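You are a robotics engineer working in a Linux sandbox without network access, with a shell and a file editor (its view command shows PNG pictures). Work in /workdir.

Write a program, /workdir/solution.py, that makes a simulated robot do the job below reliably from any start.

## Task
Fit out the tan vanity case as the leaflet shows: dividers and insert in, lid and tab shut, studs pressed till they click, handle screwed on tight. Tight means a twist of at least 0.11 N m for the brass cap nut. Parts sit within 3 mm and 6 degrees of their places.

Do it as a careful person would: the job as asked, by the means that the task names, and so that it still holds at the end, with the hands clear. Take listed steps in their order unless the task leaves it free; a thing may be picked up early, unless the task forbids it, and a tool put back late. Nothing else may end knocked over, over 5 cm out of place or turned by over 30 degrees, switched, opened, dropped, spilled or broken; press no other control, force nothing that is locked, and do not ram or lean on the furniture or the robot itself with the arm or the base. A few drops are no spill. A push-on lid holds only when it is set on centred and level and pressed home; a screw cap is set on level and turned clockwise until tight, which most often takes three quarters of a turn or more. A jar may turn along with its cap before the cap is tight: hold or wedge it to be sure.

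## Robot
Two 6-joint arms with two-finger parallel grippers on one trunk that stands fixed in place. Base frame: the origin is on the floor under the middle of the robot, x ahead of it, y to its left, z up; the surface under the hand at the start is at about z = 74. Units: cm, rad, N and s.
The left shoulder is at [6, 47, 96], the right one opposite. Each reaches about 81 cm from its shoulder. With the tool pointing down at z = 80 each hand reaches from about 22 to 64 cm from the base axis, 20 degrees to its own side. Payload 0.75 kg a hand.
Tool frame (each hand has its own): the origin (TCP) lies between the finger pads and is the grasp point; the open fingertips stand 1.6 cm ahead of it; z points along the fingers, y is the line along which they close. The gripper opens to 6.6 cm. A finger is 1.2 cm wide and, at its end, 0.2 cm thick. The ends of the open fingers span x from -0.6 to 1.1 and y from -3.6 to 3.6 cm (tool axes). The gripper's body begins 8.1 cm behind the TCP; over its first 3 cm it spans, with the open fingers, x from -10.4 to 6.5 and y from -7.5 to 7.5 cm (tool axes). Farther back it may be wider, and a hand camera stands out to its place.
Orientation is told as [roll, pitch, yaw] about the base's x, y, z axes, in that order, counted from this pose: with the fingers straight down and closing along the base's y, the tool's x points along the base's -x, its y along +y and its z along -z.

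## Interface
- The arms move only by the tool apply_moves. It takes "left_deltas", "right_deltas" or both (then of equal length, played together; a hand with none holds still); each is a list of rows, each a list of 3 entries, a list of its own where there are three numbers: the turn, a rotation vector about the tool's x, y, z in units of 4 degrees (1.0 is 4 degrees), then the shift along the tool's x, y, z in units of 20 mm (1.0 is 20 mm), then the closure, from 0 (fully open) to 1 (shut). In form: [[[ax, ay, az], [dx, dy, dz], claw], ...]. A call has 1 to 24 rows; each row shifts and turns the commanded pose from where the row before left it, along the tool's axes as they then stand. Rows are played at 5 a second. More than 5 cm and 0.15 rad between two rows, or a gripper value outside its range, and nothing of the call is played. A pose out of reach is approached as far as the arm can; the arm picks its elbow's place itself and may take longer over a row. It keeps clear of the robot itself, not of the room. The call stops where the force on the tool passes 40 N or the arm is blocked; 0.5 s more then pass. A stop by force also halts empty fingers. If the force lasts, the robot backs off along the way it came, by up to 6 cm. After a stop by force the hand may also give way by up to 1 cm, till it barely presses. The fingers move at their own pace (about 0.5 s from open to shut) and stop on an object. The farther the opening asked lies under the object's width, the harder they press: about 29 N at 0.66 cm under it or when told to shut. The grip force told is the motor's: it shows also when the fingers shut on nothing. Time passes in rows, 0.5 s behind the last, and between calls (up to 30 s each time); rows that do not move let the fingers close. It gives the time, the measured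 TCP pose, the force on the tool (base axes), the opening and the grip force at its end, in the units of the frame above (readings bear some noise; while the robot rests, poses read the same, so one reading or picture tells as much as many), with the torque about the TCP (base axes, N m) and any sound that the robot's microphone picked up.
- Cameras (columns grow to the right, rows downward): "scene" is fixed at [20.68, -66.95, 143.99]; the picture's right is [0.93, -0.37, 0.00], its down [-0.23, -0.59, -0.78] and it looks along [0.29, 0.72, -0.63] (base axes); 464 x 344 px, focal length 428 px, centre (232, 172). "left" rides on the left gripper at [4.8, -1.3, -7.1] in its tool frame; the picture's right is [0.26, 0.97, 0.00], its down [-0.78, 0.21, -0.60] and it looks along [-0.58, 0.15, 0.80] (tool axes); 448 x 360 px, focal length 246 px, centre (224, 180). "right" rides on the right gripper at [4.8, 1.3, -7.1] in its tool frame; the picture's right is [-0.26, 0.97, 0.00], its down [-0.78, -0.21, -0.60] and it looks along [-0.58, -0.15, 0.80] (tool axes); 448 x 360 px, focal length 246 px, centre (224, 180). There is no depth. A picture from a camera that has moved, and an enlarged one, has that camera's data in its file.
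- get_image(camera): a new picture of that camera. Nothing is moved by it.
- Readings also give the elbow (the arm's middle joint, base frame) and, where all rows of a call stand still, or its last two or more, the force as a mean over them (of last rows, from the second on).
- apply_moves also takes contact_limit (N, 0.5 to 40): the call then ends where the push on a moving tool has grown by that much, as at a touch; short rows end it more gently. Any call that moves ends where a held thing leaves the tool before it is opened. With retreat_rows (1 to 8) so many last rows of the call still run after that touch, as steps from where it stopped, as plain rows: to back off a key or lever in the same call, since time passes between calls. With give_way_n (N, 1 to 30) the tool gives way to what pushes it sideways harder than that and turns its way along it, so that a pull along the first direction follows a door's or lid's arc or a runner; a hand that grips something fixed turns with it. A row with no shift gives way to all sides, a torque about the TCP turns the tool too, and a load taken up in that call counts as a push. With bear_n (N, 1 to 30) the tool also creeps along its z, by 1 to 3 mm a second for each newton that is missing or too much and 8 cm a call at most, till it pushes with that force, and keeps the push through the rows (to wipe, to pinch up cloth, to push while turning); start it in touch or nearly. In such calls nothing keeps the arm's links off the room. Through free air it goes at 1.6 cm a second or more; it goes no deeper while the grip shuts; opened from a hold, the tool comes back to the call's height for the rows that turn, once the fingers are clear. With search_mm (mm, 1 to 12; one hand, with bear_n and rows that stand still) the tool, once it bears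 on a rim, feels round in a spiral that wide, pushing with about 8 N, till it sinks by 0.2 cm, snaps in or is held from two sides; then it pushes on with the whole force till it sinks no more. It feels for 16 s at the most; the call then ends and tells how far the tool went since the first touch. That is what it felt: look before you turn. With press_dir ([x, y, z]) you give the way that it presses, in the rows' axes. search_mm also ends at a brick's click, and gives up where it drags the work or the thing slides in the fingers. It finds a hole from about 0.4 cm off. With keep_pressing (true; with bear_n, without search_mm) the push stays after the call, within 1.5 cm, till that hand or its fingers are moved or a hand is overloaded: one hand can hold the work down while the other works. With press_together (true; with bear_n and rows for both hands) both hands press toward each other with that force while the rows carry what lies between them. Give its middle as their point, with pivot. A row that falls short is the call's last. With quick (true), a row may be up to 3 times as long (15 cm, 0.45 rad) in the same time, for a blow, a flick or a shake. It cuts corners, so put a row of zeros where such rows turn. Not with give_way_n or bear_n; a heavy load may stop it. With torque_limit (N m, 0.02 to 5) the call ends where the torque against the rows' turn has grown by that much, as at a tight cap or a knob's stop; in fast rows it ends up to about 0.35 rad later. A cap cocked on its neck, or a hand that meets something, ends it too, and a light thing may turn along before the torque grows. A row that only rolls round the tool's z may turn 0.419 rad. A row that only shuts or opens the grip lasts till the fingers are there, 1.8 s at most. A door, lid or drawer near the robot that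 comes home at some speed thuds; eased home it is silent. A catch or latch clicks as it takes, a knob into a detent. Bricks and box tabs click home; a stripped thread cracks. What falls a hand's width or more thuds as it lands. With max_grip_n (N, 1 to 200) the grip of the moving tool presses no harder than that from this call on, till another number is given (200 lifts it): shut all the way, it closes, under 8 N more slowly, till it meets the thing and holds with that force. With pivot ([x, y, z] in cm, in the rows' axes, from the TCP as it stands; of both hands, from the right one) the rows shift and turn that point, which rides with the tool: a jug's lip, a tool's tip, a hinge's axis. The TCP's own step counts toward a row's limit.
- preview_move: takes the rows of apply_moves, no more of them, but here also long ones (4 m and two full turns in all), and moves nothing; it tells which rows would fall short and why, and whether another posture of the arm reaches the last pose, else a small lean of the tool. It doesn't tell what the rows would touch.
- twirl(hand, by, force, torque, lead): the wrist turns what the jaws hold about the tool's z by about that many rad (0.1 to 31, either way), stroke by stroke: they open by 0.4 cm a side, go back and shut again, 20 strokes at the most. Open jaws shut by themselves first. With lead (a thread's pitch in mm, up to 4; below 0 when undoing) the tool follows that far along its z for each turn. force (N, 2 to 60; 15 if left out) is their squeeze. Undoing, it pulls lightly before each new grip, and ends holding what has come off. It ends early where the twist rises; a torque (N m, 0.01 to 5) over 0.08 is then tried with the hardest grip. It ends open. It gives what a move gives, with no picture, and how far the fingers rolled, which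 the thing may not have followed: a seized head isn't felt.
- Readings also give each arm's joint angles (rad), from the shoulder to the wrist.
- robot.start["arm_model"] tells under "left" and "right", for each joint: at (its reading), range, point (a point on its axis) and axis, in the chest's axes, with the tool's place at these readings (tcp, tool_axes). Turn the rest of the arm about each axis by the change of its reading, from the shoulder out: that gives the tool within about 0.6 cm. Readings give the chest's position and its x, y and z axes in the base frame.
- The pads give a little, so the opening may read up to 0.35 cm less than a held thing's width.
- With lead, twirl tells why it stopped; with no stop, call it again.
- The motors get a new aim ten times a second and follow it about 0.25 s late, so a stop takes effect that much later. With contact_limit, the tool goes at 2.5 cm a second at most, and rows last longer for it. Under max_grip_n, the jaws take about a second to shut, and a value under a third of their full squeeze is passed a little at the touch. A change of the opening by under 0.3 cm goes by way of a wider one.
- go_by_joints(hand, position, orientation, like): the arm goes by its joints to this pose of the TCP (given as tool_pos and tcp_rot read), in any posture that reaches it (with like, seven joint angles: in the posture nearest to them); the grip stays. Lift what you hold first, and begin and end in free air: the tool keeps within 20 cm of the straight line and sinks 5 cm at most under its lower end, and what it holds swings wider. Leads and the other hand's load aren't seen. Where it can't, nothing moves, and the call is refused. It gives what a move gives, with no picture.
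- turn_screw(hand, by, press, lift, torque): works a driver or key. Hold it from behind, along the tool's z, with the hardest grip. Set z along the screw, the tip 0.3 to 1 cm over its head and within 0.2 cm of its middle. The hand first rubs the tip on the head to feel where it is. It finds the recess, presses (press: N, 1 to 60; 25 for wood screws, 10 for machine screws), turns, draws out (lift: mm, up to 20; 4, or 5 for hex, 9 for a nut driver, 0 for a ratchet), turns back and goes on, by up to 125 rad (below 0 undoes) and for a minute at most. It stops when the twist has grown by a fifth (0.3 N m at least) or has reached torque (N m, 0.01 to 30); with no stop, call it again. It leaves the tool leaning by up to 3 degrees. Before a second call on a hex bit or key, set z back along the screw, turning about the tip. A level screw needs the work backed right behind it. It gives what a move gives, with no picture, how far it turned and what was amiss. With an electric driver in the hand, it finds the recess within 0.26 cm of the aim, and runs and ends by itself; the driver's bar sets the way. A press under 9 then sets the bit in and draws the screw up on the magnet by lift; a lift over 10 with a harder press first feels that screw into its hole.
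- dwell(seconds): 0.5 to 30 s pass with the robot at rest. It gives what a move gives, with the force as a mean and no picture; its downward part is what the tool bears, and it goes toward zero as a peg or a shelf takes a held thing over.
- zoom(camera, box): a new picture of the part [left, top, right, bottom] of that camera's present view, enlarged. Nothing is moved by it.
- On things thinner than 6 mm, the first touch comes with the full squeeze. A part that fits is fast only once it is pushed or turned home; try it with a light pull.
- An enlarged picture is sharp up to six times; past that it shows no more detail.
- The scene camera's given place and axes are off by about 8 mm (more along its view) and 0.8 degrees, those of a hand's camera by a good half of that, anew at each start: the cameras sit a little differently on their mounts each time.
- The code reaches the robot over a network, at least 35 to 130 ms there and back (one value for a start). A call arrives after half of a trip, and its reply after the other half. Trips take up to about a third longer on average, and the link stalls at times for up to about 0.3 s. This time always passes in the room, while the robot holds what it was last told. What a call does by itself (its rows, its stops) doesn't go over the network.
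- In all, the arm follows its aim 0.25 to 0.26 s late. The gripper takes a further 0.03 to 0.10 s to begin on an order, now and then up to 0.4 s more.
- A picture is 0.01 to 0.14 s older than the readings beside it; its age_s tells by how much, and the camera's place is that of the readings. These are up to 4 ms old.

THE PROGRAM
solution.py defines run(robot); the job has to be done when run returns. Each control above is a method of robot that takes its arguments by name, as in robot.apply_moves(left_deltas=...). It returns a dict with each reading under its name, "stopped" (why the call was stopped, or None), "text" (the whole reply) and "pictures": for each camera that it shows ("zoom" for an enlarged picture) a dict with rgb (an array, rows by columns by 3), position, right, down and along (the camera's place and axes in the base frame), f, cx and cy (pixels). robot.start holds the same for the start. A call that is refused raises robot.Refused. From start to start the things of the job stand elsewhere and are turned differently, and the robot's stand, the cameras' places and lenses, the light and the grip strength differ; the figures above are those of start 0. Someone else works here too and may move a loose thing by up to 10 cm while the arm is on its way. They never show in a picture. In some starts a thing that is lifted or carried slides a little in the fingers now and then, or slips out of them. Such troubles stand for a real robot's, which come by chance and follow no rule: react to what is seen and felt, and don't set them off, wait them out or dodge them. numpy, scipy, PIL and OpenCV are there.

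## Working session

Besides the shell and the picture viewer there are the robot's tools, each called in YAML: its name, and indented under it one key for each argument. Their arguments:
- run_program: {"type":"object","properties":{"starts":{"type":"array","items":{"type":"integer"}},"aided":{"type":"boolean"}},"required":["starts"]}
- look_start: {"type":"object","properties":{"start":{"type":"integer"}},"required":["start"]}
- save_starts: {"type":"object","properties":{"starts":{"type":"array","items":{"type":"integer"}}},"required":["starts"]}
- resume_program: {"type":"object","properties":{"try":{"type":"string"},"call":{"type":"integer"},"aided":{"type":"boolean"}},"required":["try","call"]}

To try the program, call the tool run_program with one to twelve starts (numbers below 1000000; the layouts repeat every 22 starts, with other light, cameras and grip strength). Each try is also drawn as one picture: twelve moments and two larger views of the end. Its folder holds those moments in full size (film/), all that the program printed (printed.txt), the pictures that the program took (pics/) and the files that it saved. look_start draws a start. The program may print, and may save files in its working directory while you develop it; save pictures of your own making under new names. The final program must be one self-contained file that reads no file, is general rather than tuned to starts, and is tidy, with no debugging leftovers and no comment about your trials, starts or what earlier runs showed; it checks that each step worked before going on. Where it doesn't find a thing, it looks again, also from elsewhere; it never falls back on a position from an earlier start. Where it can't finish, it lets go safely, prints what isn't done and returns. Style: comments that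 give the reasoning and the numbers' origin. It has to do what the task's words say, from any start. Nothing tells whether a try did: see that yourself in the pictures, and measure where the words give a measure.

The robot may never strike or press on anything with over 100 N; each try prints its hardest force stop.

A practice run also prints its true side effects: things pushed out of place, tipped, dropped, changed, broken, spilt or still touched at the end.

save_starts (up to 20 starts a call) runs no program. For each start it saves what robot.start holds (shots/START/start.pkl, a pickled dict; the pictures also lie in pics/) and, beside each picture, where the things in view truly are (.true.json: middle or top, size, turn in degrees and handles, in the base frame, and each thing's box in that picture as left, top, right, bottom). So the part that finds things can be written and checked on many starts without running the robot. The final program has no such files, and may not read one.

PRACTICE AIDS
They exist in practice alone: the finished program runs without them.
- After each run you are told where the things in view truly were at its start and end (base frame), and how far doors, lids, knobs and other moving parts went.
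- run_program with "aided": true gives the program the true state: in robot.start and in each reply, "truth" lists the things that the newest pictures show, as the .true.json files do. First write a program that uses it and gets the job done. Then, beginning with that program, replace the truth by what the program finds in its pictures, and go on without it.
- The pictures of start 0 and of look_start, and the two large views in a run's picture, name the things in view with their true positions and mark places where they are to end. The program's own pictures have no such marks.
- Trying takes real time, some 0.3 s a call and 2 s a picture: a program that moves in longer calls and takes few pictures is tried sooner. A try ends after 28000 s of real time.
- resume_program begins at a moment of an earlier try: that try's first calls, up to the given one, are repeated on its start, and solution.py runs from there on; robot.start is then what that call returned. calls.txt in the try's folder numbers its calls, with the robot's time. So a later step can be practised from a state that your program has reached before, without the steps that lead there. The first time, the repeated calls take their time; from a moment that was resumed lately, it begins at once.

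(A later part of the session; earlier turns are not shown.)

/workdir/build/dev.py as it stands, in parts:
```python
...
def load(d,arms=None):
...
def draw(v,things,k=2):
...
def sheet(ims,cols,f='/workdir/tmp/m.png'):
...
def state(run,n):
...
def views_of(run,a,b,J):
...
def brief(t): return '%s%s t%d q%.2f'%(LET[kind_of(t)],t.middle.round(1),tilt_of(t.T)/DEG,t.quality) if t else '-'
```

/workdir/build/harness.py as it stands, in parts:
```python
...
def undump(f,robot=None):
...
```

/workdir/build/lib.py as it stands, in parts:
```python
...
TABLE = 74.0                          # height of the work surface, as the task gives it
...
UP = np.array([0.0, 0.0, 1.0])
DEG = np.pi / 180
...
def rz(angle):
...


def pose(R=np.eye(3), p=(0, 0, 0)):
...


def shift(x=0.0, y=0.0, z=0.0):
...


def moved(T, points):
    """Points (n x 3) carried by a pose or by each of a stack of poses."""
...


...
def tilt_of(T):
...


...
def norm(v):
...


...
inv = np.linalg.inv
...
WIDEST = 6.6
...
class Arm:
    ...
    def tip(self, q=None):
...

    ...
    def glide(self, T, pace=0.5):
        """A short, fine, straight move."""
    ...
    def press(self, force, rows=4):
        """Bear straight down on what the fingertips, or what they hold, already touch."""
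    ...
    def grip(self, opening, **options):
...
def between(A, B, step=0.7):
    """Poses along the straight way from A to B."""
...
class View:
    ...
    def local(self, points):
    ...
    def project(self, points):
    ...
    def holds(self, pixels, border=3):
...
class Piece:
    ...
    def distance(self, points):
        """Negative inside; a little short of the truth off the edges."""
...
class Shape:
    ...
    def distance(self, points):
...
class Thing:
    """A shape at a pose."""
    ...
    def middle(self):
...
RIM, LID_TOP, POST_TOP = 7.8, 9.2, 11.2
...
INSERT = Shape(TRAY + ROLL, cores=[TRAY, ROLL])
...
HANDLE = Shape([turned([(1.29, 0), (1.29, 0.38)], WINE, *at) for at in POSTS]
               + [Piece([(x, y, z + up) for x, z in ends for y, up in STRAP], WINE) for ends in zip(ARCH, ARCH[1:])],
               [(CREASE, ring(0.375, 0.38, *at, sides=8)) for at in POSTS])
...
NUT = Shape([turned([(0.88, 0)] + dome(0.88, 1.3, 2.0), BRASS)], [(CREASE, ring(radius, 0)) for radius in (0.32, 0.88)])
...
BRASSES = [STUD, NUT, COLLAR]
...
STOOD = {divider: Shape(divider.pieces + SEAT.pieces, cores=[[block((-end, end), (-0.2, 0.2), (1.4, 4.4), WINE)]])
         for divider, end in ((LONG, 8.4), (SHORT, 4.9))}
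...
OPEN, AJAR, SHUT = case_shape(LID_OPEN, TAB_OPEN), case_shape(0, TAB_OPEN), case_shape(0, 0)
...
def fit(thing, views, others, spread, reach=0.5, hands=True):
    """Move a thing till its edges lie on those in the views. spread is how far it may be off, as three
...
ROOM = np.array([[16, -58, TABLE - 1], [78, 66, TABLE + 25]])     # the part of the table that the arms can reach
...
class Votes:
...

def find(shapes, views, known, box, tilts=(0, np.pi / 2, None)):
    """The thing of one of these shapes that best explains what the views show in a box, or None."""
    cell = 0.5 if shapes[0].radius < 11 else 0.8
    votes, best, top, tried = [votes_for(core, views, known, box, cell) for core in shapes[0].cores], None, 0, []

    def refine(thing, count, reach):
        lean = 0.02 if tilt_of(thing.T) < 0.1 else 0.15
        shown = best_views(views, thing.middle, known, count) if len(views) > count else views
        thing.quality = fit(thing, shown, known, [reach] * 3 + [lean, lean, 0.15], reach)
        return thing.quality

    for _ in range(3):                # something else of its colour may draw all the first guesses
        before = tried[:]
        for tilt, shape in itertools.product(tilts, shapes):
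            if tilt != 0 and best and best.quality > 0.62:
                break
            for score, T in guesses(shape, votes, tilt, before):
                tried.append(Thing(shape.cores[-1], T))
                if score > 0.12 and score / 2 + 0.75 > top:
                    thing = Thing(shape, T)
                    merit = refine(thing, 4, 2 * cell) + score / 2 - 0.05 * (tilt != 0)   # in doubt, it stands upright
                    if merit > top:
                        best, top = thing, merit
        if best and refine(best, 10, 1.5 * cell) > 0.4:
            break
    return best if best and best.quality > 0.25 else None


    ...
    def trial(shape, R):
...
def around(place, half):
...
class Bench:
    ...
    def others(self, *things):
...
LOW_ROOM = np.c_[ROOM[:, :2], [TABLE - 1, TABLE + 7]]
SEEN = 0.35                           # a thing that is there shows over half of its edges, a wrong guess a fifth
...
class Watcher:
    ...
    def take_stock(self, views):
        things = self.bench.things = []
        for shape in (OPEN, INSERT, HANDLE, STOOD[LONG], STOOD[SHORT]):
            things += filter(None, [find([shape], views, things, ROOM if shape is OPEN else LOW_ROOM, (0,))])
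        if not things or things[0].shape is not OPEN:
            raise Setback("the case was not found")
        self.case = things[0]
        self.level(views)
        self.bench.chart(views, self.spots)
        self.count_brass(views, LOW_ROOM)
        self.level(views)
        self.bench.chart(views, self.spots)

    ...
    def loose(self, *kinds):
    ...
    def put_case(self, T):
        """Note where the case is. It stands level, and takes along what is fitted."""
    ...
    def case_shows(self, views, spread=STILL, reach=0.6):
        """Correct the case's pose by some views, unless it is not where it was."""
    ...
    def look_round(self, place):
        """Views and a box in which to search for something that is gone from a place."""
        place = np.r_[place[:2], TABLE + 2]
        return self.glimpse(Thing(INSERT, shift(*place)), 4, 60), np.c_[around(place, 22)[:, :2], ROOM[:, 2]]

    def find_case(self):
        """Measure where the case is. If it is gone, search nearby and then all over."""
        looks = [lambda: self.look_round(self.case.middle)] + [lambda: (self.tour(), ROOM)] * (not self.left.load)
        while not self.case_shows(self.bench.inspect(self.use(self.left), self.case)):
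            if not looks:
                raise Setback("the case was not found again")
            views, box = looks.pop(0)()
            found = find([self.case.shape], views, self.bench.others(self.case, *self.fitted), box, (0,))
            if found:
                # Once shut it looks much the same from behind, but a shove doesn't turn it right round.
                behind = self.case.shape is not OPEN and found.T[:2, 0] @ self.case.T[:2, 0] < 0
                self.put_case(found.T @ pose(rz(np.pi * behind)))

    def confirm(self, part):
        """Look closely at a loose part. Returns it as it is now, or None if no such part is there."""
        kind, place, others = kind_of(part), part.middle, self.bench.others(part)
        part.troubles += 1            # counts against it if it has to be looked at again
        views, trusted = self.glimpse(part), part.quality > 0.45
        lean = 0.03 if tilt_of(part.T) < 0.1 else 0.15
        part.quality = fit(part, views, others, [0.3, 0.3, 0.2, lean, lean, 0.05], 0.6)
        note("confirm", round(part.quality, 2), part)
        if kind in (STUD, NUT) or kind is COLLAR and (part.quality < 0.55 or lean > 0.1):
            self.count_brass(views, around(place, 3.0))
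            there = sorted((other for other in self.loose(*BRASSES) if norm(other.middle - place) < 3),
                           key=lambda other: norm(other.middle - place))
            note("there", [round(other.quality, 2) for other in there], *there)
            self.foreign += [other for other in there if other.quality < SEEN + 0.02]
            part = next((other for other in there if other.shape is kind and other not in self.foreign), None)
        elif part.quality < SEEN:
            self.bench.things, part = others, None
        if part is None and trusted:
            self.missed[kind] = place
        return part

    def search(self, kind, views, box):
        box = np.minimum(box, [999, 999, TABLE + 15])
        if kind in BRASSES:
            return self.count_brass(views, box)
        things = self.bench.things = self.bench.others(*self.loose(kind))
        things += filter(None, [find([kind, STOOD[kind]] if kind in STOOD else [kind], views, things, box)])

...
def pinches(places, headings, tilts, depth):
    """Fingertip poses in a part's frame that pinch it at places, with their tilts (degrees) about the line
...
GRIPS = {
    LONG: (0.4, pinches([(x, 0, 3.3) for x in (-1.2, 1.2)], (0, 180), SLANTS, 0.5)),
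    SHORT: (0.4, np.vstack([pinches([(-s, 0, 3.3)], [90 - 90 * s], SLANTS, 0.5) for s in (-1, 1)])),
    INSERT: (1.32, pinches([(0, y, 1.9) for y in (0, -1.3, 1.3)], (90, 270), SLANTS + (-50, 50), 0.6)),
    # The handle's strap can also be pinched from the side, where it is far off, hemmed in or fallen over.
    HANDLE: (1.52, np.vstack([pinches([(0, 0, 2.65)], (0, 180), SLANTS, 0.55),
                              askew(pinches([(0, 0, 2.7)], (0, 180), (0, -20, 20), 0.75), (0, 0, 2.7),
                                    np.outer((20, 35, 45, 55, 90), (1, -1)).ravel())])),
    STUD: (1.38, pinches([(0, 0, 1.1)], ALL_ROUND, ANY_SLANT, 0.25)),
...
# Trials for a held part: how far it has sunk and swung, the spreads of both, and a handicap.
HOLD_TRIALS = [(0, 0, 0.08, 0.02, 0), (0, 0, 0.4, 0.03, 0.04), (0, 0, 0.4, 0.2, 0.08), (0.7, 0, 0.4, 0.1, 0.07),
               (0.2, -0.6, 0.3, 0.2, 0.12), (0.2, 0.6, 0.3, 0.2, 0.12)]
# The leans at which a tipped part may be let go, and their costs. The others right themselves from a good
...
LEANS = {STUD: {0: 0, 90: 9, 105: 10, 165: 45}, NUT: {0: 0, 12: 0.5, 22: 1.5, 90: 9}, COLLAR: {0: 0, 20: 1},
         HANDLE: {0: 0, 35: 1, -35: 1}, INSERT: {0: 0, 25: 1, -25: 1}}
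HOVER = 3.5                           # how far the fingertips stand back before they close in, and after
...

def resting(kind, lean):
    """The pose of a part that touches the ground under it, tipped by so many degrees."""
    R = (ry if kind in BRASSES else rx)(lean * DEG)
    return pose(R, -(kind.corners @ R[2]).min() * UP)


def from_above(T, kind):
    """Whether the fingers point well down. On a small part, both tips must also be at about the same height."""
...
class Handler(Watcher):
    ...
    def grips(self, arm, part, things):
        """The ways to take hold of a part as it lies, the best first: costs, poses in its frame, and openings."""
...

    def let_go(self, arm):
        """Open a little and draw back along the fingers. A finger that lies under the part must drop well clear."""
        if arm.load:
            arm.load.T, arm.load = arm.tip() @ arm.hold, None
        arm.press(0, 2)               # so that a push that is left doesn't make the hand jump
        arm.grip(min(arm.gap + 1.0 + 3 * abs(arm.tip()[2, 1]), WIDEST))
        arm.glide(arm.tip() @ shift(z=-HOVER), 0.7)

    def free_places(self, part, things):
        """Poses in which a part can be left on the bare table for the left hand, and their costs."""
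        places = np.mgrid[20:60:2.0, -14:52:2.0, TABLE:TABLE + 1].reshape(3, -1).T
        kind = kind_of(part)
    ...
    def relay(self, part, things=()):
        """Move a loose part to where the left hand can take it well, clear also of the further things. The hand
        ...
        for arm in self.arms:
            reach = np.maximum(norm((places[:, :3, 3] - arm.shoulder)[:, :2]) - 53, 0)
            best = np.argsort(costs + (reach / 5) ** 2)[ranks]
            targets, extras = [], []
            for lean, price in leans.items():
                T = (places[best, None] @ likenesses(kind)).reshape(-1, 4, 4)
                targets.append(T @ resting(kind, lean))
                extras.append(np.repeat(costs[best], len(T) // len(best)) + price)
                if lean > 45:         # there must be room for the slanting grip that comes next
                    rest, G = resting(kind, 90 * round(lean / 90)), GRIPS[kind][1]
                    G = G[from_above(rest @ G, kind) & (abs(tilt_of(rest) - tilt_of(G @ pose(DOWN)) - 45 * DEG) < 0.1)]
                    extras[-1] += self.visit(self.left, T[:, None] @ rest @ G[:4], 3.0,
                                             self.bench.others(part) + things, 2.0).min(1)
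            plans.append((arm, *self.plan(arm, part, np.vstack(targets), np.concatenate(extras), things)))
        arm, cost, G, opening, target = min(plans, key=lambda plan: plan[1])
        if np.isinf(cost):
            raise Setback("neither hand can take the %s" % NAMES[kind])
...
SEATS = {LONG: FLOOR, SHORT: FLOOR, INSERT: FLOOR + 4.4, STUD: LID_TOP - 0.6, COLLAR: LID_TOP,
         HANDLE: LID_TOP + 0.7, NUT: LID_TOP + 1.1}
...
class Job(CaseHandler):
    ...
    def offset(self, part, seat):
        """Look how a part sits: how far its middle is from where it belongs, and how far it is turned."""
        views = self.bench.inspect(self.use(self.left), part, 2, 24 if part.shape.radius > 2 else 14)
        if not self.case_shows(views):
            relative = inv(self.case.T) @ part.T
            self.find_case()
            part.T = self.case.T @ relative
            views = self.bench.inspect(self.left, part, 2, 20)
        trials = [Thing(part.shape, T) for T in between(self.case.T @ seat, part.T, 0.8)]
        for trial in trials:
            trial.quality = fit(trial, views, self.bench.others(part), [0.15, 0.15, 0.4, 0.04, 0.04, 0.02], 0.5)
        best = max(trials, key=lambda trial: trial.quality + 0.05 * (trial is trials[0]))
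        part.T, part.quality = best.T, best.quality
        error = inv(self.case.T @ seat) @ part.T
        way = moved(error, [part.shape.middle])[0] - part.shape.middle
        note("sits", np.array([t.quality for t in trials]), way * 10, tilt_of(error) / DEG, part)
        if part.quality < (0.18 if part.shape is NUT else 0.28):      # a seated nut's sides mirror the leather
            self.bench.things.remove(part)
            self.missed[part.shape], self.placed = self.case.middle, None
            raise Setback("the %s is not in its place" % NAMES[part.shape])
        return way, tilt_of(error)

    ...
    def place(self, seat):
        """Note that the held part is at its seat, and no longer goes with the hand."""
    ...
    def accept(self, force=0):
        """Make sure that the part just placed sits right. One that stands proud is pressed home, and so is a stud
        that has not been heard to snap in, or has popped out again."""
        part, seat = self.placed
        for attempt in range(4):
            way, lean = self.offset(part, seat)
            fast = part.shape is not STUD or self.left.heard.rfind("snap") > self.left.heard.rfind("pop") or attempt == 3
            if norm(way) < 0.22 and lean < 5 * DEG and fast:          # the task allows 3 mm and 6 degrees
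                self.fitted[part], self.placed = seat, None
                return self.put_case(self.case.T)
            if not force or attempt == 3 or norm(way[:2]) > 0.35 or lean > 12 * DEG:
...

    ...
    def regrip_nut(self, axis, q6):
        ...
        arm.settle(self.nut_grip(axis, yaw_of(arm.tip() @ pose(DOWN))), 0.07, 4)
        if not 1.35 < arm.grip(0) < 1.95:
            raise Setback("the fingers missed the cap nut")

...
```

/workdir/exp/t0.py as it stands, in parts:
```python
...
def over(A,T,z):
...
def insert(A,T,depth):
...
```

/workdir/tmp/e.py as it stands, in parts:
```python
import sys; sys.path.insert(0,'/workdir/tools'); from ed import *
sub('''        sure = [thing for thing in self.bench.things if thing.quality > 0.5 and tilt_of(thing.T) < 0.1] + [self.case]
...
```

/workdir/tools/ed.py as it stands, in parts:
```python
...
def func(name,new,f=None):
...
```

```bash
cd /workdir; tools/o 044_start58 240 385 | grep -v "settle\|fetch\|there\|confirm\|hover" | sed -n 1,40p; grep -h -B3 " peck" runs/0{33,37,44}_*/out.txt | awk '/ hold /{k=$0; sub(/.*\] /,"",k); kind=($0~/ S\[/)?"S":($0~/ N\[/)?"N":($0~/ C\[/)?"C":"H"} /snap/{s="snap"} / peck/{print kind,$4,s; s=""}' | grep "^S" | sort -k2 -n | awk '{printf "%s%s ",$2,$3?"*":""}'
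```

```text
#242 440s case 0.58 [0.46 0.63 0.07 0.06 0.14 -0.23] Ca[44.3 18.31 77.95] y178.7 t0
#242 440s sits [0.46 0.46] [0.9 -0.81 -0.77] 0.36 In[44.37 18.23 80.17] y-1.4 t0
#242 440s ===== 5 the lid cpu 62
#247 451s case 0.49 [0.14 -0.36 -0.21 0.14 0.01 0.02] Ca[44.3 18.27 77.93] y178.7 t0
#251 460s swung [0.08 0.76 0.74 0.15 0.12 0.11 0.12 0.13]
#251 460s swung [0.04 0.05 0.06 0.12 0.13 0.2 0.46 0.45]
#251 460s angles 101.76 85.52
#251 460s way 1 0.01
#257 480s lid 3.00 [0.02 0.07 0.07]
#258 482s !! thud
#264 491s read case [0.24 0.5] ?[44.26 18.06 74.11] y178.1 t0
#264 491s swung [0.52 0.04 0.03 0.03 0.04 0.04 0.04 0.04]
#264 491s swung [0.32 0.26 0.21 0.21 0.22 0.26 0.63 0.61]
#264 491s angles 0.07 89.39
#264 491s ===== 6 the tab cpu 64
#264 491s way 6 0.72
#267 499s tab [-0.19 -6.73 5.71]
#268 500s !! click
#268 500s tab [0.01 -6.62 5.55]
#273 509s read case [0.23 0.46] ?[44.25 18.03 74.1] y178.1 t0
#273 509s swung [0.48 0.02 0.02 0.02 0.02 0.01 0.03 0.02]
#273 509s swung [0.36 0.29 0.23 0.22 0.22 0.23 0.22 0.23]
#273 509s angles -0.14 -0.33
#273 509s ===== 7 stud 1 cpu 65
#288 535s grip 1.27
#292 542s hold [0.4 0.35 0.31 0.32 0.01 0.08] [0.15 0.38 -0.14] S[51.01 20.78 85.4] y-121.8 t1
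#292 542s case 0.50 [-0.33 0.88 -0.22 -0.02 0.06 0.14] Ca[44.22 18.12 77.98] y178.2 t0
#295 546s dip 2 0.36 [0.19 -0.07 0 -0.24 -0.38 -0.01]
#296 547s !! snap
#296 547s peck -0.74 [-0.37 1.09 -7.44 0.29 0.53 0.05] [-7.0, 2.9, 2.2]
#297 548s !! pop
#303 557s case 0.50 [-0.71 0.03 0.05 -0.14 -0.03 0.01] Ca[44.14 18.13 77.98] y178.3 t0
#303 557s sits [0.43 0.43] [0.21 -0.5 -0.59] 0.79 S[51.71 22 83.47] y-121.8 t1
#303 557s way 1 0.01
#311 569s !! snap
#312 570s pushed [-0.07 -0.08 0.07]
#317 578s case 0.60 [-0.16 0.03 0.13 -0.08 0.2 0.26] Ca[44.14 18.13 78] y178.5 t0
#317 578s sits [0.43 0.42] [-0.11 0.29 -0.63] 0.40 S[51.76 22.02 83.48] y-121.6 t0
#317 578s ===== 8 stud 2 cpu 68
#321 586s relay right 10.87 [28 0 75.02] 105.00 115.00
-0.74* -0.69* -0.66* -0.65* -0.64 -0.64* -0.63* -0.62 -0.61* -0.61* -0.61* -0.60 -0.60 -0.60* -0.60* -0.59 -0.58 -0.58 -0.58 -0.58 -0.58* -0.58* -0.57 -0.57 -0.57 -0.57 -0.57* -0.56 -0.56 -0.56 -0.56 -0.55 -0.55 -0.55 -0.55* -0.54 -0.54 -0.54 -0.54* -0.54* -0.54* -0.53 -0.53 -0.53 -0.53 -0.53 -0.52 -0.52 -0.52 -0.52 -0.51 -0.51 -0.51 -0.51 -0.51* -0.50 -0.50 -0.50 -0.50 -0.50* -0.50* -0.49 -0.49 -0.49 -0.47 -0.47 -0.45 -0.45 -0.44 -0.44 -0.43 -0.43 -0.43 -0.42 -0.42 -0.42 -0.41 -0.41 -0.40 -0.40 -0.38 -0.36 -0.34 -0.34 -0.32 -0.29 -0.23 -0.21 -0.19 -0.19 -0.15 -0.09 -0.08 -0.07 -0.06 -0.05 -0.04 -0.03 -0.02 -0.02 0.01 0.01 0.02 0.05 0.05 0.06 0.06 0.07 0.08 0.09 0.09 0.10 0.10 0.11 0.11 0.11 0.11 
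```

```bash
cd /workdir; tools/o 044_start58 335 385 | grep -v "settle\|fetch\|there\|confirm\|hover" | sed -n 1,22p; for f in runs/0{33,37,44}_*/out.txt; do awk -v f=$f '/ hold /{kind=($0~/ S\[/)} /=====/{on=0} / peck/&&kind{on=($4>-0.42&&$4<-0.14); if(on)printf "\n%s %s peck %s F%s", substr(f,6,11),$1,$4,$NF} on&&/snap|pop/{printf " %s",$4} on&&/ press /{printf " press %s",$5}' $f; done; echo; tools/o 044_start58 880 1200 | grep -v "settle\|fetch\|there\|confirm\|hover" | tail -42
```

```text
#335 611s hold [0.32 0.28 0.23 0.29 0.07 0.28] [-0.61 -0.31 -0.4] S[29.05 0.53 77.08] y-149.3 t105
#343 620s dip 6 0.54 [-0.02 -0.56 -0.16 -0.51 0.07 0.05]
#354 648s missed 1.25 [-7.38 14.31 0.99 -11.83 8.62 2.1]
#360 654s grip 1.24
#364 660s hold [0.38 0.38 0.34 0.34 0.09 -0.09] [-1.15 2.61 -0.11] S[51.86 12.41 85.7] y-61.7 t1
#364 660s case 0.73 [-0.26 -0.02 -0.27 0.04 0.04 0.05] Ca[44.1 18.12 77.97] y178.6 t0
#372 670s dip 6 0.35 [0.07 -1.01 0.26 -0.35 -0.49 -0.09]
#373 671s peck -0.36 [-0.61 0.06 -3.62 0.2 0.35 0.03] [-3.5, 2.0, 4.9]
#374 673s press 8 0.19 [3.3, -0.8, 10.7]
#375 674s press 15 -0.25 [0.9, -0.9, 13.9]
#382 684s case 0.64 [0.48 0.37 -0.1 0.03 0.08 0.01] Ca[44.15 18.15 77.96] y178.6 t0
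#382 684s sits [0.07 0.07] [-1.67 0.98 2.53] 0.54 S[51.55 14.07 83.76] y-61.7 t1
stud 2: the stud is not in its place

033_start12 #412 peck -0.41 F6.9] press 0.17 press 0.18 snap
033_start12 #522 peck -0.38 F8.2] press 0.20 press 0.19 snap
033_start19 #297 peck -0.34 F6.4] press 0.25 press 0.23
033_start21 #348 peck -0.29 F1.8] snap press 0.04
037_start46 #412 peck -0.41 F6.6] press 0.15 press 0.13 snap
037_start48 #290 peck -0.32 F1.8] press 0.01 press -0.00 snap
037_start48 #336 peck -0.15 F9.4]
037_start48 #410 peck -0.40 F2.8] press 0.05 snap press -0.21
044_start57 #267 peck -0.34 F2.9] snap press 0.09
044_start58 #373 peck -0.36 F4.9] press 0.19 press -0.25 snap
044_start59 #305 peck -0.40 F2.8] snap press 0.09
044_start63 #378 peck -0.19 F8.5] snap
044_start64 #299 peck -0.23 F8.1]
044_start64 #350 peck -0.21 F8.0]
044_start64 #360 peck -0.19 F7.7]
#882 1504s grip 1.70
#885 1510s hold [0.34 0.34 0.29 0.29 0.08 0.08] [0.22 0.57 -0.06] N[44.16 5.93 77.51] y30.2 t1
#889 1514s dip 3 0.32 [-0.02 0.41 0 -0.16 -0.02 0.06]
#907 1544s grip 1.65
#911 1550s hold [0.2 0.16 0.12 0.11 -0.09 -0.02] [0.38 0.35 0.04] N[38.5 19.34 87.83] y26.5 t0
#911 1550s case 0.59 [-0.11 0.02 -0.1 0.02 -0 0.05] Ca[43.48 18.5 77.95] y176.5 t0
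#916 1556s dip 4 0.48 [-0.3 0.36 0 -0.43 -0.2 0.06]
#917 1558s peck -0.29 [-0.06 0.11 -2.93 0.05 0.31 0.03] [-1.4, 1.6, 4.7]
#918 1561s stroke 3.91 1.65 [0.03, -0.17, -0.01] [5.6 -0.01 11.36]
#924 1574s stroke 9.40 1.59 [0.26, 0.17, 0.0] [5.69 -0.13 11.24]
#931 1587s stroke 14.88 1.59 [0.05, -0.08, 0.05] [5.68 0.04 11.22]
#936 1599s stroke 20.37 1.59 [0.08, 0.21, 0.03] [5.69 -0.04 11.09]
#942 1613s stroke 25.86 1.59 [0.2, 0.16, 0.07] [5.78 -0.12 10.99]
#951 1627s stroke 31.36 1.59 [-0.17, -0.23, 0.02] [5.58 -0.2 10.93]
#960 1643s stroke 36.84 1.54 [-0.3, 0.0, 0.07] [5.43 -0.45 10.91]
#965 1651s stroke 37.79 1.46 [-0.17, -0.15, 0.1] [6.21 0.04 10.92]
cap nut 2: the fingers missed the cap nut
#981 1670s case 0.50 [4.92 7.24 0.17 -0.04 0.03 -7.12] Ca[43.97 19.23 77.97] y169.4 t0
#981 1670s sits [0.26 0.3 0.02 0.1] [0.01 -0.02 0.49] 0.82 N[38.08 20.33 85.42] y19.4 t1
#981 1670s way 0 0.00
#998 1691s twists 8 [0.04 0.07 0.03 0.02 0.05 0.02 -0.01 0.01] 1.70 [0.8, -0.9, 9.0]
#1003 1697s stroke 37.80 1.67 [-0.14, -0.15, 0.04] [6.12 0.27 10.85]
#1016 1709s twists 8 [0.05 0.07 0.03 0.05 0.05 0.06 0.06 -0.02] 1.65 [-0.4, 0.1, 11.9]
#1022 1716s stroke 37.78 1.65 [-0.12, -0.11, 0.08] [6.11 0.26 10.86]
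#1035 1728s twists 8 [0.07 0.06 0.03 0.06 0.03 0.05 -0.03 -0.02] 1.59 [1.5, -0.6, 11.9]
#1042 1736s stroke 37.78 1.65 [-0.12, -0.26, 0.12] [6.1 -0.02 10.81]
#1057 1751s twists 8 [0.09 0.1 0.1 0.15 0.17 0.22 0.03 0.26] 1.59 [-2.8, 1.9, 14.1]
#1068 1761s twists 8 [0.1 0.14 0.24 0.14 0.29] 1.57 [-2.5, 0.7, 16.7]
#1075 1771s case 0.56 [3.01 -0.01 -0.02 -0.22 0.03 -0.95] Ca[44.27 19.24 77.97] y168.4 t0
#1075 1771s sits [0.3 0.3] [0.15 0.05 -0.05] 0.88 N[38.41 20.44 85.36] y18.4 t1
#1075 1771s ===== end cpu 126
#1076 1776s end cpu 126
```

```bash
cd /workdir; python - <<'E'
import sys; sys.path.insert(0,'/workdir/tools'); from ed import *
sub("""        place = np.r_[place[:2], TABLE + 2]
""","""        place = np.r_[place[:2], TABLE + 2]
        if self.case.distance(place[None]) < 1:         # the case would hide that point
            place[2] = TABLE + LID_TOP
""")
sub("part.quality < 0.55 or lean > 0.1","part.quality < 0.58 or lean > 0.1")
sub("""            self.foreign += [other for other in there if other.quality < SEEN + 0.02]
""","""            # From so near, a part of the kit shows 0.6 of its edges or more; other brass things match up to 0.4.
            self.foreign += [other for other in there if other.quality < 0.46 and norm(other.middle - place) < 1.2]
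""")
sub("part = next((other for other in there if other.shape is kind and other not in self.foreign), None)",
    "part = next((other for other in there if other.shape is kind and other.quality >= 0.46), None)")
sub("""HOLD_TRIALS = [(0, 0, 0.08, 0.02, 0), (0, 0, 0.4, 0.03, 0.04), (0, 0, 0.4, 0.2, 0.08), (0.7, 0, 0.4, 0.1, 0.07),
               (0.2, -0.6, 0.3, 0.2, 0.12), (0.2, 0.6, 0.3, 0.2, 0.12)]""",
"""HOLD_TRIALS = [(0, 0, 0.08, 0.02, 0), (0, 0, 0.15, 0.02, 0.025), (0, 0, 0.4, 0.03, 0.07), (0, 0, 0.4, 0.2, 0.1),
               (0.7, 0, 0.4, 0.1, 0.09), (0.2, -0.6, 0.3, 0.2, 0.13), (0.2, 0.6, 0.3, 0.2, 0.13)]""")
func("let_go",'''    def let_go(self, arm):
        """Open a little and draw back along the fingers. A finger that lies under the part lets it down by
        steps, and must get well clear of it."""
        if arm.load:
            arm.load.T, arm.load = arm.tip() @ arm.hold, None
        arm.press(0, 2)               # so that a push that is left doesn't make the hand jump
        under = abs(arm.tip()[2, 1])
        for opening in np.linspace(arm.gap, arm.gap + 1 + 3 * under, 2 + int(5 * under))[1:]:
            arm.grip(min(opening, WIDEST))
        arm.glide(arm.tip() @ shift(z=-HOVER - 4 * under), 0.7)
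''')
sub("""            trial.quality = fit(trial, views, self.bench.others(part), [0.15, 0.15, 0.4, 0.04, 0.04, 0.02], 0.5)
""","""            trial.quality = fit(trial, views, self.bench.others(part), [0.15, 0.15, 0.4, 0.04, seesaw, 0.02], 0.5)
""")
sub("""        trials = [Thing(part.shape, T) for T in between(self.case.T @ seat, part.T, 0.8)]
""","""        trials = [Thing(part.shape, T) for T in between(self.case.T @ seat, part.T, 0.8)]
        # Of the insert only the roll stands out from the lining, and that hardly tells whether one end is up.
        # But lying on the dividers, it can't have one end up without standing proud in the middle.
        seesaw = 0.004 if part.shape is INSERT else 0.04
""")
sub("        if part.quality < (0.18 if part.shape is NUT else 0.28):      # a seated nut's sides mirror the leather","        if part.quality < 0.27:       # under SEEN, as seated brass mirrors the leather round it")
sub("if not 1.35 < arm.grip(0) < 1.95:","if not 1.48 < arm.grip(0) < 1.95:")
# a handle on its back
sub("""                                    np.outer((20, 35, 45, 55, 90), (1, -1)).ravel())])),""",
"""                                    np.outer((20, 35, 45, 55, 90), (1, -1)).ravel()),
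                              pinches([(0, 0, 2.65)], (0, 180), (160, 180, 200), 0.15)])),""")
sub("# The handle's strap can also be pinched from the side, where it is far off, hemmed in or fallen over.","# The handle's strap can also be pinched from the side or from below, where it is far off or fallen over.")
sub("HANDLE: {0: 0, 35: 1, -35: 1},","HANDLE: {0: 0, 35: 1, -35: 1, 135: 30, -135: 30},")
sub("                if lean > 45:         # there must be room for the slanting grip that comes next","                if lean > 45 and kind in BRASSES:       # there must be room for the slanting grip that comes next")
sub("""        things += filter(None, [find([kind, STOOD[kind]] if kind in STOOD else [kind], views, things, box)])""",
"""        tilts = (0, np.pi / 2) + (np.pi,) * (kind is HANDLE) + (None,)
        things += filter(None, [find([kind, STOOD[kind]] if kind in STOOD else [kind], views, things, box, tilts)])""")
sub("def find(shapes, views, known, box, tilts=(0, np.pi / 2, None)):","def find(shapes, views, known, box, tilts=(0,)):")
sub("ROOM if shape is OPEN else LOW_ROOM, (0,))])","ROOM if shape is OPEN else LOW_ROOM)])")
sub("*self.fitted), box, (0,))","*self.fitted), box)")
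E
tools/mk; grep -n "find(" src/*.py | grep -v "def \|rfind"; cd build; python - <<'E'
from dev import *
run='044_start65'
J=state(run,500); V=views_of(run,602,609,J)
J.search(HANDLE,V,np.c_[around(np.array([32,14,76.]),22)[:,:2],ROOM[:,2]]); h=J.loose(HANDLE)[0]; print(brief(h))
lib.note=lambda *a:print(*a)
J.lift=lambda *a:None; J.set_down=lambda *a:None
J.relay(h)
lib.note=lambda *a:None
R=[]
for f in sorted(glob.glob('/workdir/tmp/set/*.pkl')):
    for e in [e for e in undump(f) if e['what']=='sits' and e['est'][0]=='In'][:4]:
        c=e['case']; O=[c]+list(e['fitted']); T=c.T@shift(z=SEATS[INSERT]); t=Thing(INSERT,T)
        q=fit(t,e['views'],O,[.15,.15,.4,.04,.004,.02],.5); E=inv(T)@t.T
        R.append(np.r_[int(e['run'][-2:]),q,10*(moved(E,[INSERT.middle])[0]-INSERT.middle),tilt_of(E)/DEG])
R=np.array(R); print(R.std(0)); print(R[(norm(R[:,2:5])>1.7)|(R[:,5]>2.5)])
E
```

```text
src/65_sight.py:72:            things += filter(None, [find([shape], views, things, ROOM if shape is OPEN else LOW_ROOM)])
src/65_sight.py:176:            found = find([self.case.shape], views, self.bench.others(self.case, *self.fitted), box)
src/65_sight.py:210:        things += filter(None, [find([kind, STOOD[kind]] if kind in STOOD else [kind], views, things, box, tilts)])
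Ha[35.1 14.2 75.5] t179 q0.78Traceback (most recent call last):
  File "<stdin>", line 7, in <module>
  File "/workdir/build/lib.py", line 1723, in relay
    raise Setback("neither hand can take the %s" % NAMES[kind])
lib.Setback: neither hand can take the handle
```

```bash
cd /workdir; sed -n '/def clearances/,/def route/p' src/60_bench.py; cd build; python - <<'E'
from dev import *
run='044_start65'
J=state(run,500); V=views_of(run,602,609,J)
J.search(HANDLE,V,np.c_[around(np.array([32,14,76.]),22)[:,:2],ROOM[:,2]]); h=J.loose(HANDLE)[0]; print(brief(h))
G=GRIPS[HANDLE][1][-6:]; print((h.T@G)[:,:3,3],from_above(h.T@G,HANDLE))
c,G,o=J.grips(J.left,h,J.bench.others(h)); print(c)
R=[]
for f in sorted(glob.glob('/workdir/tmp/set/*.pkl')):
    for e in [e for e in undump(f) if e['what']=='sits' and e['est'][0]=='In'][:4]:
        c=e['case']; O=[c]+list(e['fitted']); T=c.T@shift(z=SEATS[INSERT]); t=Thing(INSERT,T)
        q=fit(t,e['views'],O,[.15,.15,.4,.04,.004,.02],.5); E=inv(T)@t.T
        R.append(np.r_[int(e['run'][-2:]),q,10*(moved(E,[INSERT.middle])[0]-INSERT.middle),tilt_of(E)/DEG])
R=np.array(R); print(len(R),R.std(0)); print(R[(norm(R[:,2:5])>1.7)|(R[:,5]>2.5)])
E
```

```text
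    def clearances(self, arm, q, opening, things):
        """For each posture, the distances of points on the hand and forearm, and what each should have."""
        skin = hand_skin(opening)
        elbow, wrist = [moved(arm.base, joint) for joint in arm.chain(q + arm.flex(q))[:2]]
        forearm = np.linspace(wrist, elbow, 10, axis=1) - 4.5 * UP
        distances = self.distance(np.concatenate([moved(arm.tip(q), skin), forearm], 1), things)
        # The fingertips are placed to a millimetre and may brush the table; the rest is known more roughly.
        return distances, np.r_[np.interp(-skin[:, 2], [0, 3, 9], [0.1, 0.6, 1.0]), np.ones(10)]

    def effort(self, arm, T, opening, things):
        """How awkward each of a stack of fingertip poses is: 0 when easy, inf when impossible."""
        q = arm.solve(T)
        cost = strain(q)
        able = np.isfinite(cost)
        if able.any():
            distances, wanted = self.clearances(arm, q[able], opening, things)
            room = ((distances + 0.3) / (wanted + 0.3)).min(1)
            cost[able] += np.where(room > 0.35, 4 * np.maximum(1.4 - room, 0) ** 2, np.inf)
        return cost

    def route(self, arm, goal):
Ha[35.1 14.2 75.5] t179 q0.78
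[[35.15 14.15 74.24]
 [35.13 14.16 74.15]
 [35.12 14.18 74.24]
 [35.12 14.18 74.24]
 [35.13 14.16 74.15]
 [35.15 14.15 74.24]] [ True  True  True  True  True  True]
[0.54 1.36 2.47]
43 [17.76  0.09  0.9   0.71  1.32  0.22]
[[12.    0.51  1.67  0.38  0.5   0.16]
 [13.    0.12  0.25  0.08  7.74  0.92]
 [15.    0.47  1.61  0.87 -0.16  0.08]
 [18.    0.51  1.48  1.39 -0.56  0.09]
 [44.    0.49  1.04  1.12  0.86  0.04]
 [45.    0.48  1.24  1.89 -0.69  0.09]
 [51.    0.48  1.14  1.36  0.26  0.14]
 [59.    0.48  1.47  1.27  0.29  0.01]
 [61.    0.48  1.4   0.96 -0.38  0.1 ]
 [61.    0.46 -1.29 -1.08 -0.55  0.05]
 [61.    0.46 -1.37 -1.05 -0.18  0.06]
 [63.    0.43  1.45  1.13 -0.21  0.08]
 [64.    0.5   1.7   0.08 -0.77  0.41]
 [65.    0.51 -1.42 -0.39  1.13  0.18]]
```

```bash
cd /workdir; python - <<'E'
import sys; sys.path.insert(0,'/workdir/tools'); from ed import *
func("resting",'''def resting(kind, lean):
    """The pose of a part that touches the ground under it, tipped by so many degrees. Under a handle that hangs
    by its strap, there must be room for a finger."""
    R = (ry if kind in BRASSES else rx)(lean * DEG)
    return pose(R, ((kind is HANDLE and abs(lean) > 90) - (kind.corners @ R[2]).min()) * UP)
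''')
sub("            if norm(way) < 0.22 and lean < 5 * DEG and fast:          # the task allows 3 mm and 6 degrees",
    "            if norm(way * [1, 1, 1.4]) < 0.28 and lean < 5 * DEG and fast:      # the task allows 3 mm and 6 degrees")
E
tools/mk; cd build; python - <<'E'
from dev import *
run='044_start65'
J=state(run,500); V=views_of(run,602,609,J)
J.search(HANDLE,V,np.c_[around(np.array([32,14,76.]),22)[:,:2],ROOM[:,2]]); h=J.loose(HANDLE)[0]; print(brief(h))
lib.note=lambda *a:print(*a)
J.lift=lambda *a:None; J.set_down=lambda *a:None
J.relay(h)
E
cd ..; cat tools/fk; grep -h "sits" runs/0{33,37,44}_*/out.txt | grep " [SNC]\[\| Ha\[\| Sh\[\| Lo\[" | sed 's/  */ /g' | awk '{n=split($0,a,/[][]/); split(a[5],b," "); if (b[1]>3.5) print}' | cut -c1-120
```

```text
Ha[35.1 14.2 75.5] t179 q0.78
relay left 36.14861810737744 [38.   12.   77.45] 135.0 160.00000000000003
#!/bin/bash
cd /workdir; tools/mk; cd build; export OMP_NUM_THREADS=1 OPENBLAS_NUM_THREADS=1
a=; b=; for s in "$@"; do f=$(ls /workdir/runs/*_start$s/ck_00[78]?.pkl | sort -t/ -k4,4r -k5,5 | head -1); t="$a $f"; a=$b; b=$t; done
CK="$a" python - <../tools/fake.py & CK="$b" python - <../tools/fake.py; wait
#135 237s sits [0.27 0.3 0.29 0.29 0.43 0.44] [0.23 -2.47 38.84] 5.53 Lo[37.98 9.76 80.64] y-96.5 t6
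#149 263s sits [0.03 0.01 0.01 0.04 0.39 0.39] [-0.13 -2.9 38.46] 5.00 Lo[37.94 9.86 80.59] y-96.6 t5
#162 287s sits [0.03 0.01 0.01 0.05 0.4 0.4] [-0.12 -2.42 38.11] 4.26 Lo[37.97 9.85 80.56] y-96.7 t4
#175 310s sits [0.03 0.01 0.01 0.05 0.4 0.4] [-0.1 -2.22 38.02] 4.12 Lo[37.96 9.89 80.57] y-96.7 t4
#139 237s sits [0.23 0.2 0.19 0.2 0.37 0.37] [0.3 3.77 38.31] 5.30 Lo[44.79 17.23 80.61] y106.3 t5
```

```bash
cd /workdir/build; python - <<'E'
from dev import *
run='044_start61'
J=state(run,130); V=views_of(run,122,149,J); print([v.n for v in V])
sheet([draw(v,[],2) for v in V if v.n in (132,137,139,141,143,147)][:4],2)
E
```

```text
[122, 132, 137, 139, 141, 143, 145, 147, 149]
```

View /workdir/tmp/m.png

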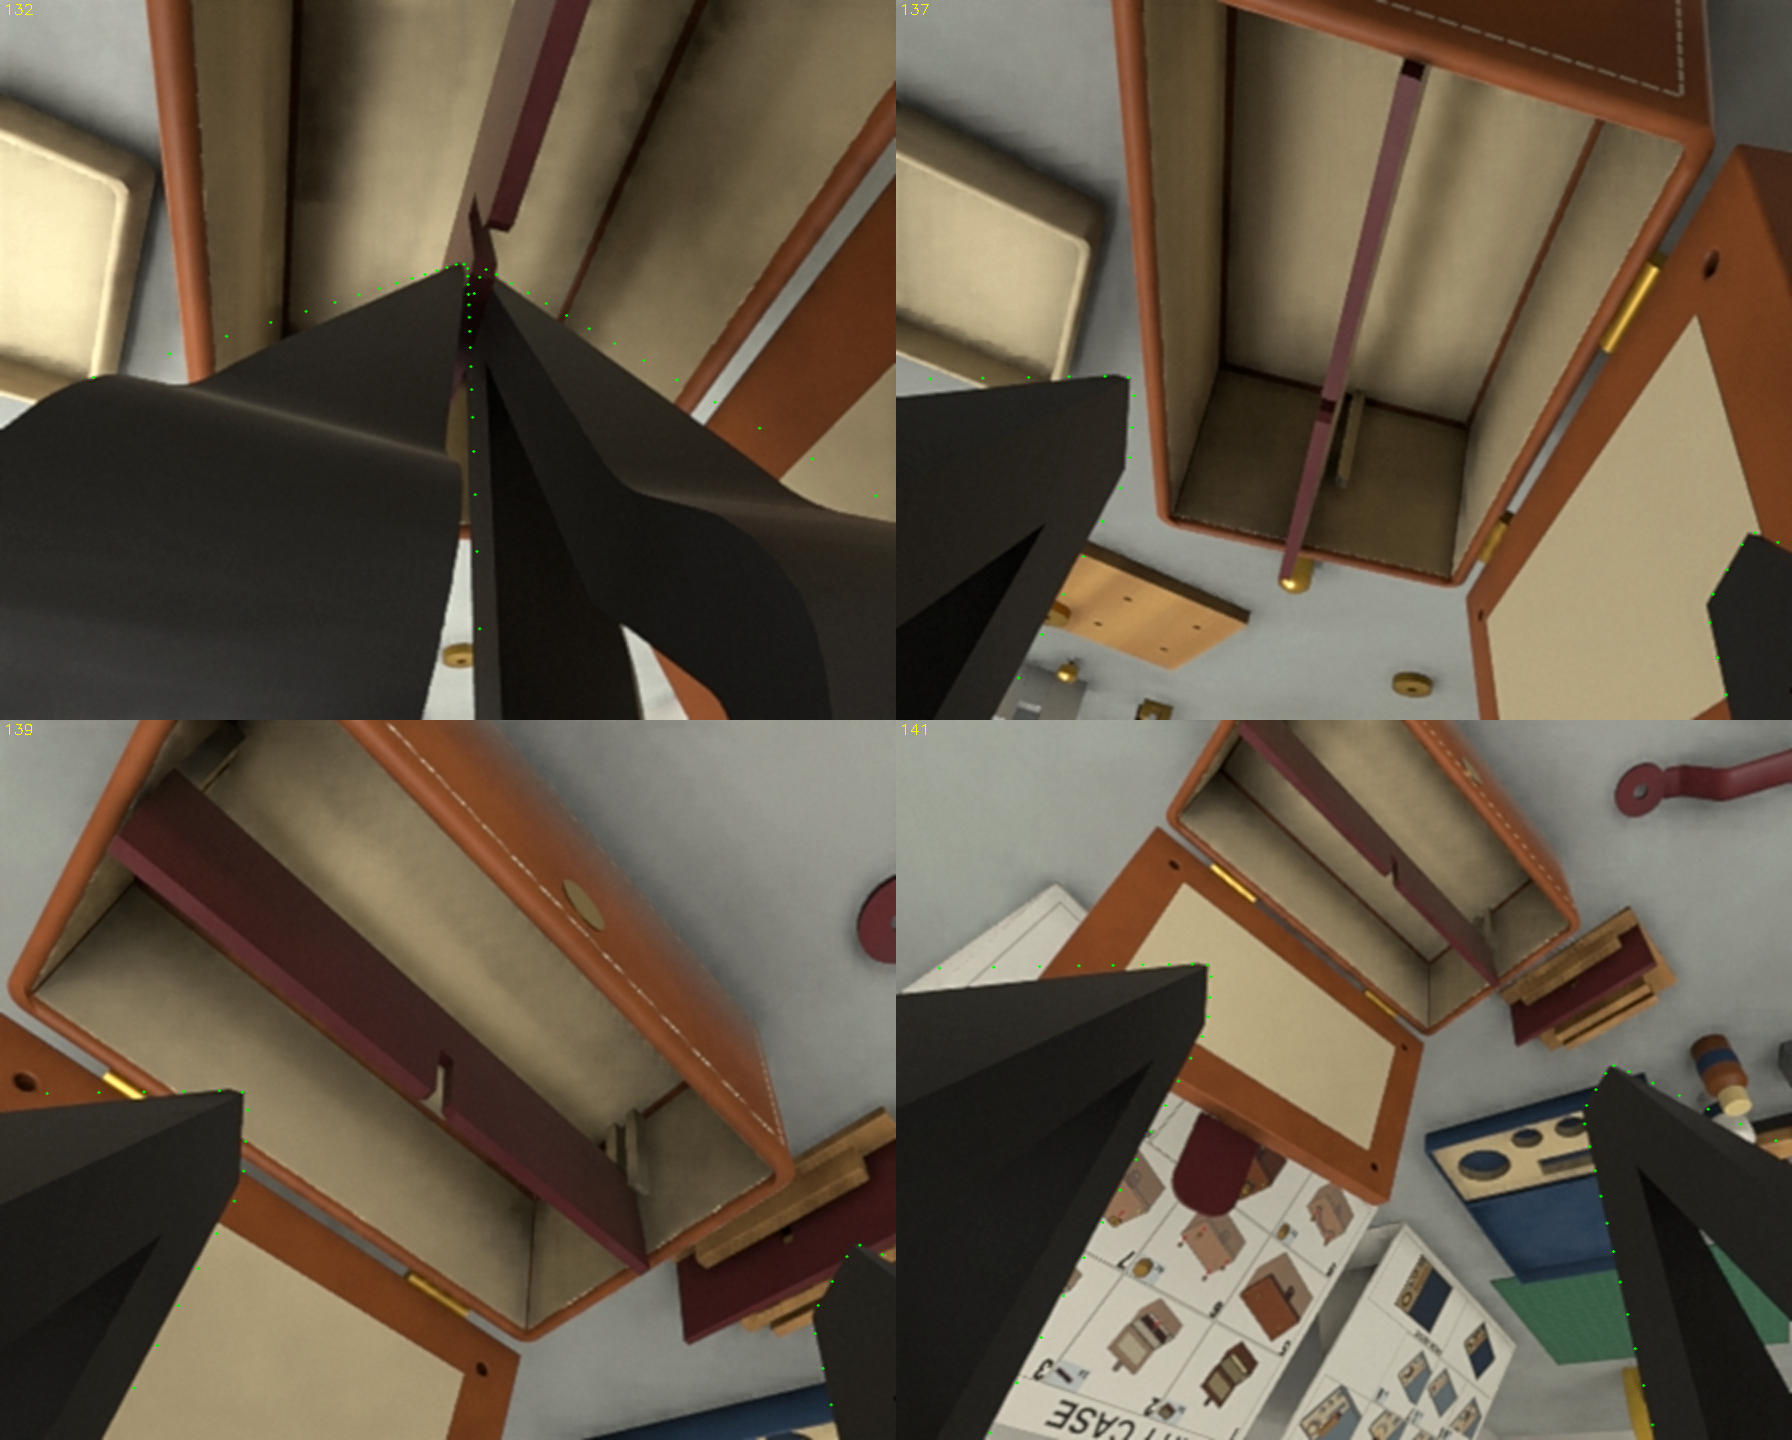

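```bash
cd /workdir/build; python - <<'E'
from dev import *
run='044_start61'
J=state(run,130); V=views_of(run,137,147,J)
J.put_case(pose(rz(-71.8*DEG),[45.15,17.33,74.05])); print(J.case_shows(V))
ims=[]
for v in V:
  for s in (-1,1):
    p=moved(J.case.T,[[s*8.2,0,4]])[0]
    if not v.holds(v.project(p),15) or moved(inv(J.case.T),[v.camera[:3,3]])[0,0]*s>5: continue
    u=v.project(p); k=v.f/v.local(p)[2]*7/400
    im=cv2.warpAffine(v.rgb[...,::-1],np.array([[k,0,u[0]-200*k],[0,k,u[1]-200*k]]),(400,400),flags=cv2.INTER_CUBIC|cv2.WARP_INVERSE_MAP); im=np.clip(im*2.2,0,255).astype(np.uint8)
    for z,c in ((0.5,(255,255,255)),(4,(255,0,0)),(4.5,(0,255,0)),(5,(0,0,255))):
        for y in (-.45,.45):
            for x in (8.45,8.0): cv2.circle(im,tuple(((v.project(moved(J.case.T,[[s*x,y,z]])[0])-u)/k+200).astype(int).tolist()),2,c,-1)
    ims.append(im)
sheet(ims[:8],4)
E
cd ..; grep -h -A30 "===== 2 the" runs/0{33,37,44}_*/out.txt | awk '/===== 2/{printf "\n"; on=1} /sits|===== 3/{on=0} on&&/worked/{printf "%s/%s ",$4,$NF}' | tr -d ']'
```

```text
True

-0.16/2.8 -0.01/1.4 -0.14/2.4 
-0.05/3.1 0.01/2.4 0.36/10.6 
0.04/1.1 0.11/1.6 -0.03/1.2 
-0.08/2.6 0.03/3.1 0.04/2.9 
-0.13/2.2 -0.04/1.8 -0.02/2.4 
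-0.06/2.4 -0.21/1.0 -0.00/2.7 
-0.01/2.7 -0.05/3.4 0.08/3.2 
-0.07/2.0 0.01/1.1 -0.02/1.9 
-0.14/2.6 -0.11/2.4 -0.02/2.2 
-0.07/1.7 0.01/3.0 -0.00/3.4 
0.05/2.7 0.03/2.3 0.05/3.2 0.03/2.7 
-0.21/1.9 0.05/2.5 0.02/2.4 0.03/2.7 
-0.06/1.6 0.04/2.0 -0.18/0.7 0.13/3.2 
-0.16/1.2 -0.02/2.2 -0.10/2.2 -0.05/2.8 
-0.08/2.6 -0.01/2.3 0.14/2.8 -0.09/2.0 
-0.03/0.4 -0.14/2.3 -0.29/2.6 -0.02/2.8 
0.02/2.9 -0.13/2.0 -0.10/2.6 0.05/2.4 
-0.10/3.8 0.09/1.5 -0.09/3.1 0.00/2.9 
0.09/2.8 -0.06/2.7 0.07/1.7 -0.00/2.9 
-0.11/2.0 -0.06/1.5 0.04/2.8 -0.14/2.5 

-0.13/2.5 -0.06/1.8 0.09/2.8 -0.02/2.3 
-0.03/1.5 0.06/2.7 -0.02/2.1 -0.06/2.4 
-0.02/1.6 0.19/-2.2 0.04/2.7 0.02/1.4 
-0.09/1.9 0.01/2.3 -0.12/1.2 0.08/2.1 
-0.09/2.8 0.06/2.0 -0.28/1.8 0.07/2.9 
-0.05/2.2 -0.19/1.3 0.17/5.3 -0.18/3.3 
-0.18/1.2 -0.13/2.8 0.02/7.7 0.52/17.4 0.52/5.1 
-0.02/2.3 -0.01/2.2 0.03/2.4 -0.04/3.4 
-0.18/2.3 0.01/2.6 -0.01/3.0 0.10/2.4 
-0.09/2.2 0.00/2.4 -0.23/2.7 -0.03/1.8 
-0.11/1.6 -0.07/2.7 -0.07/2.3 0.13/1.0 
```

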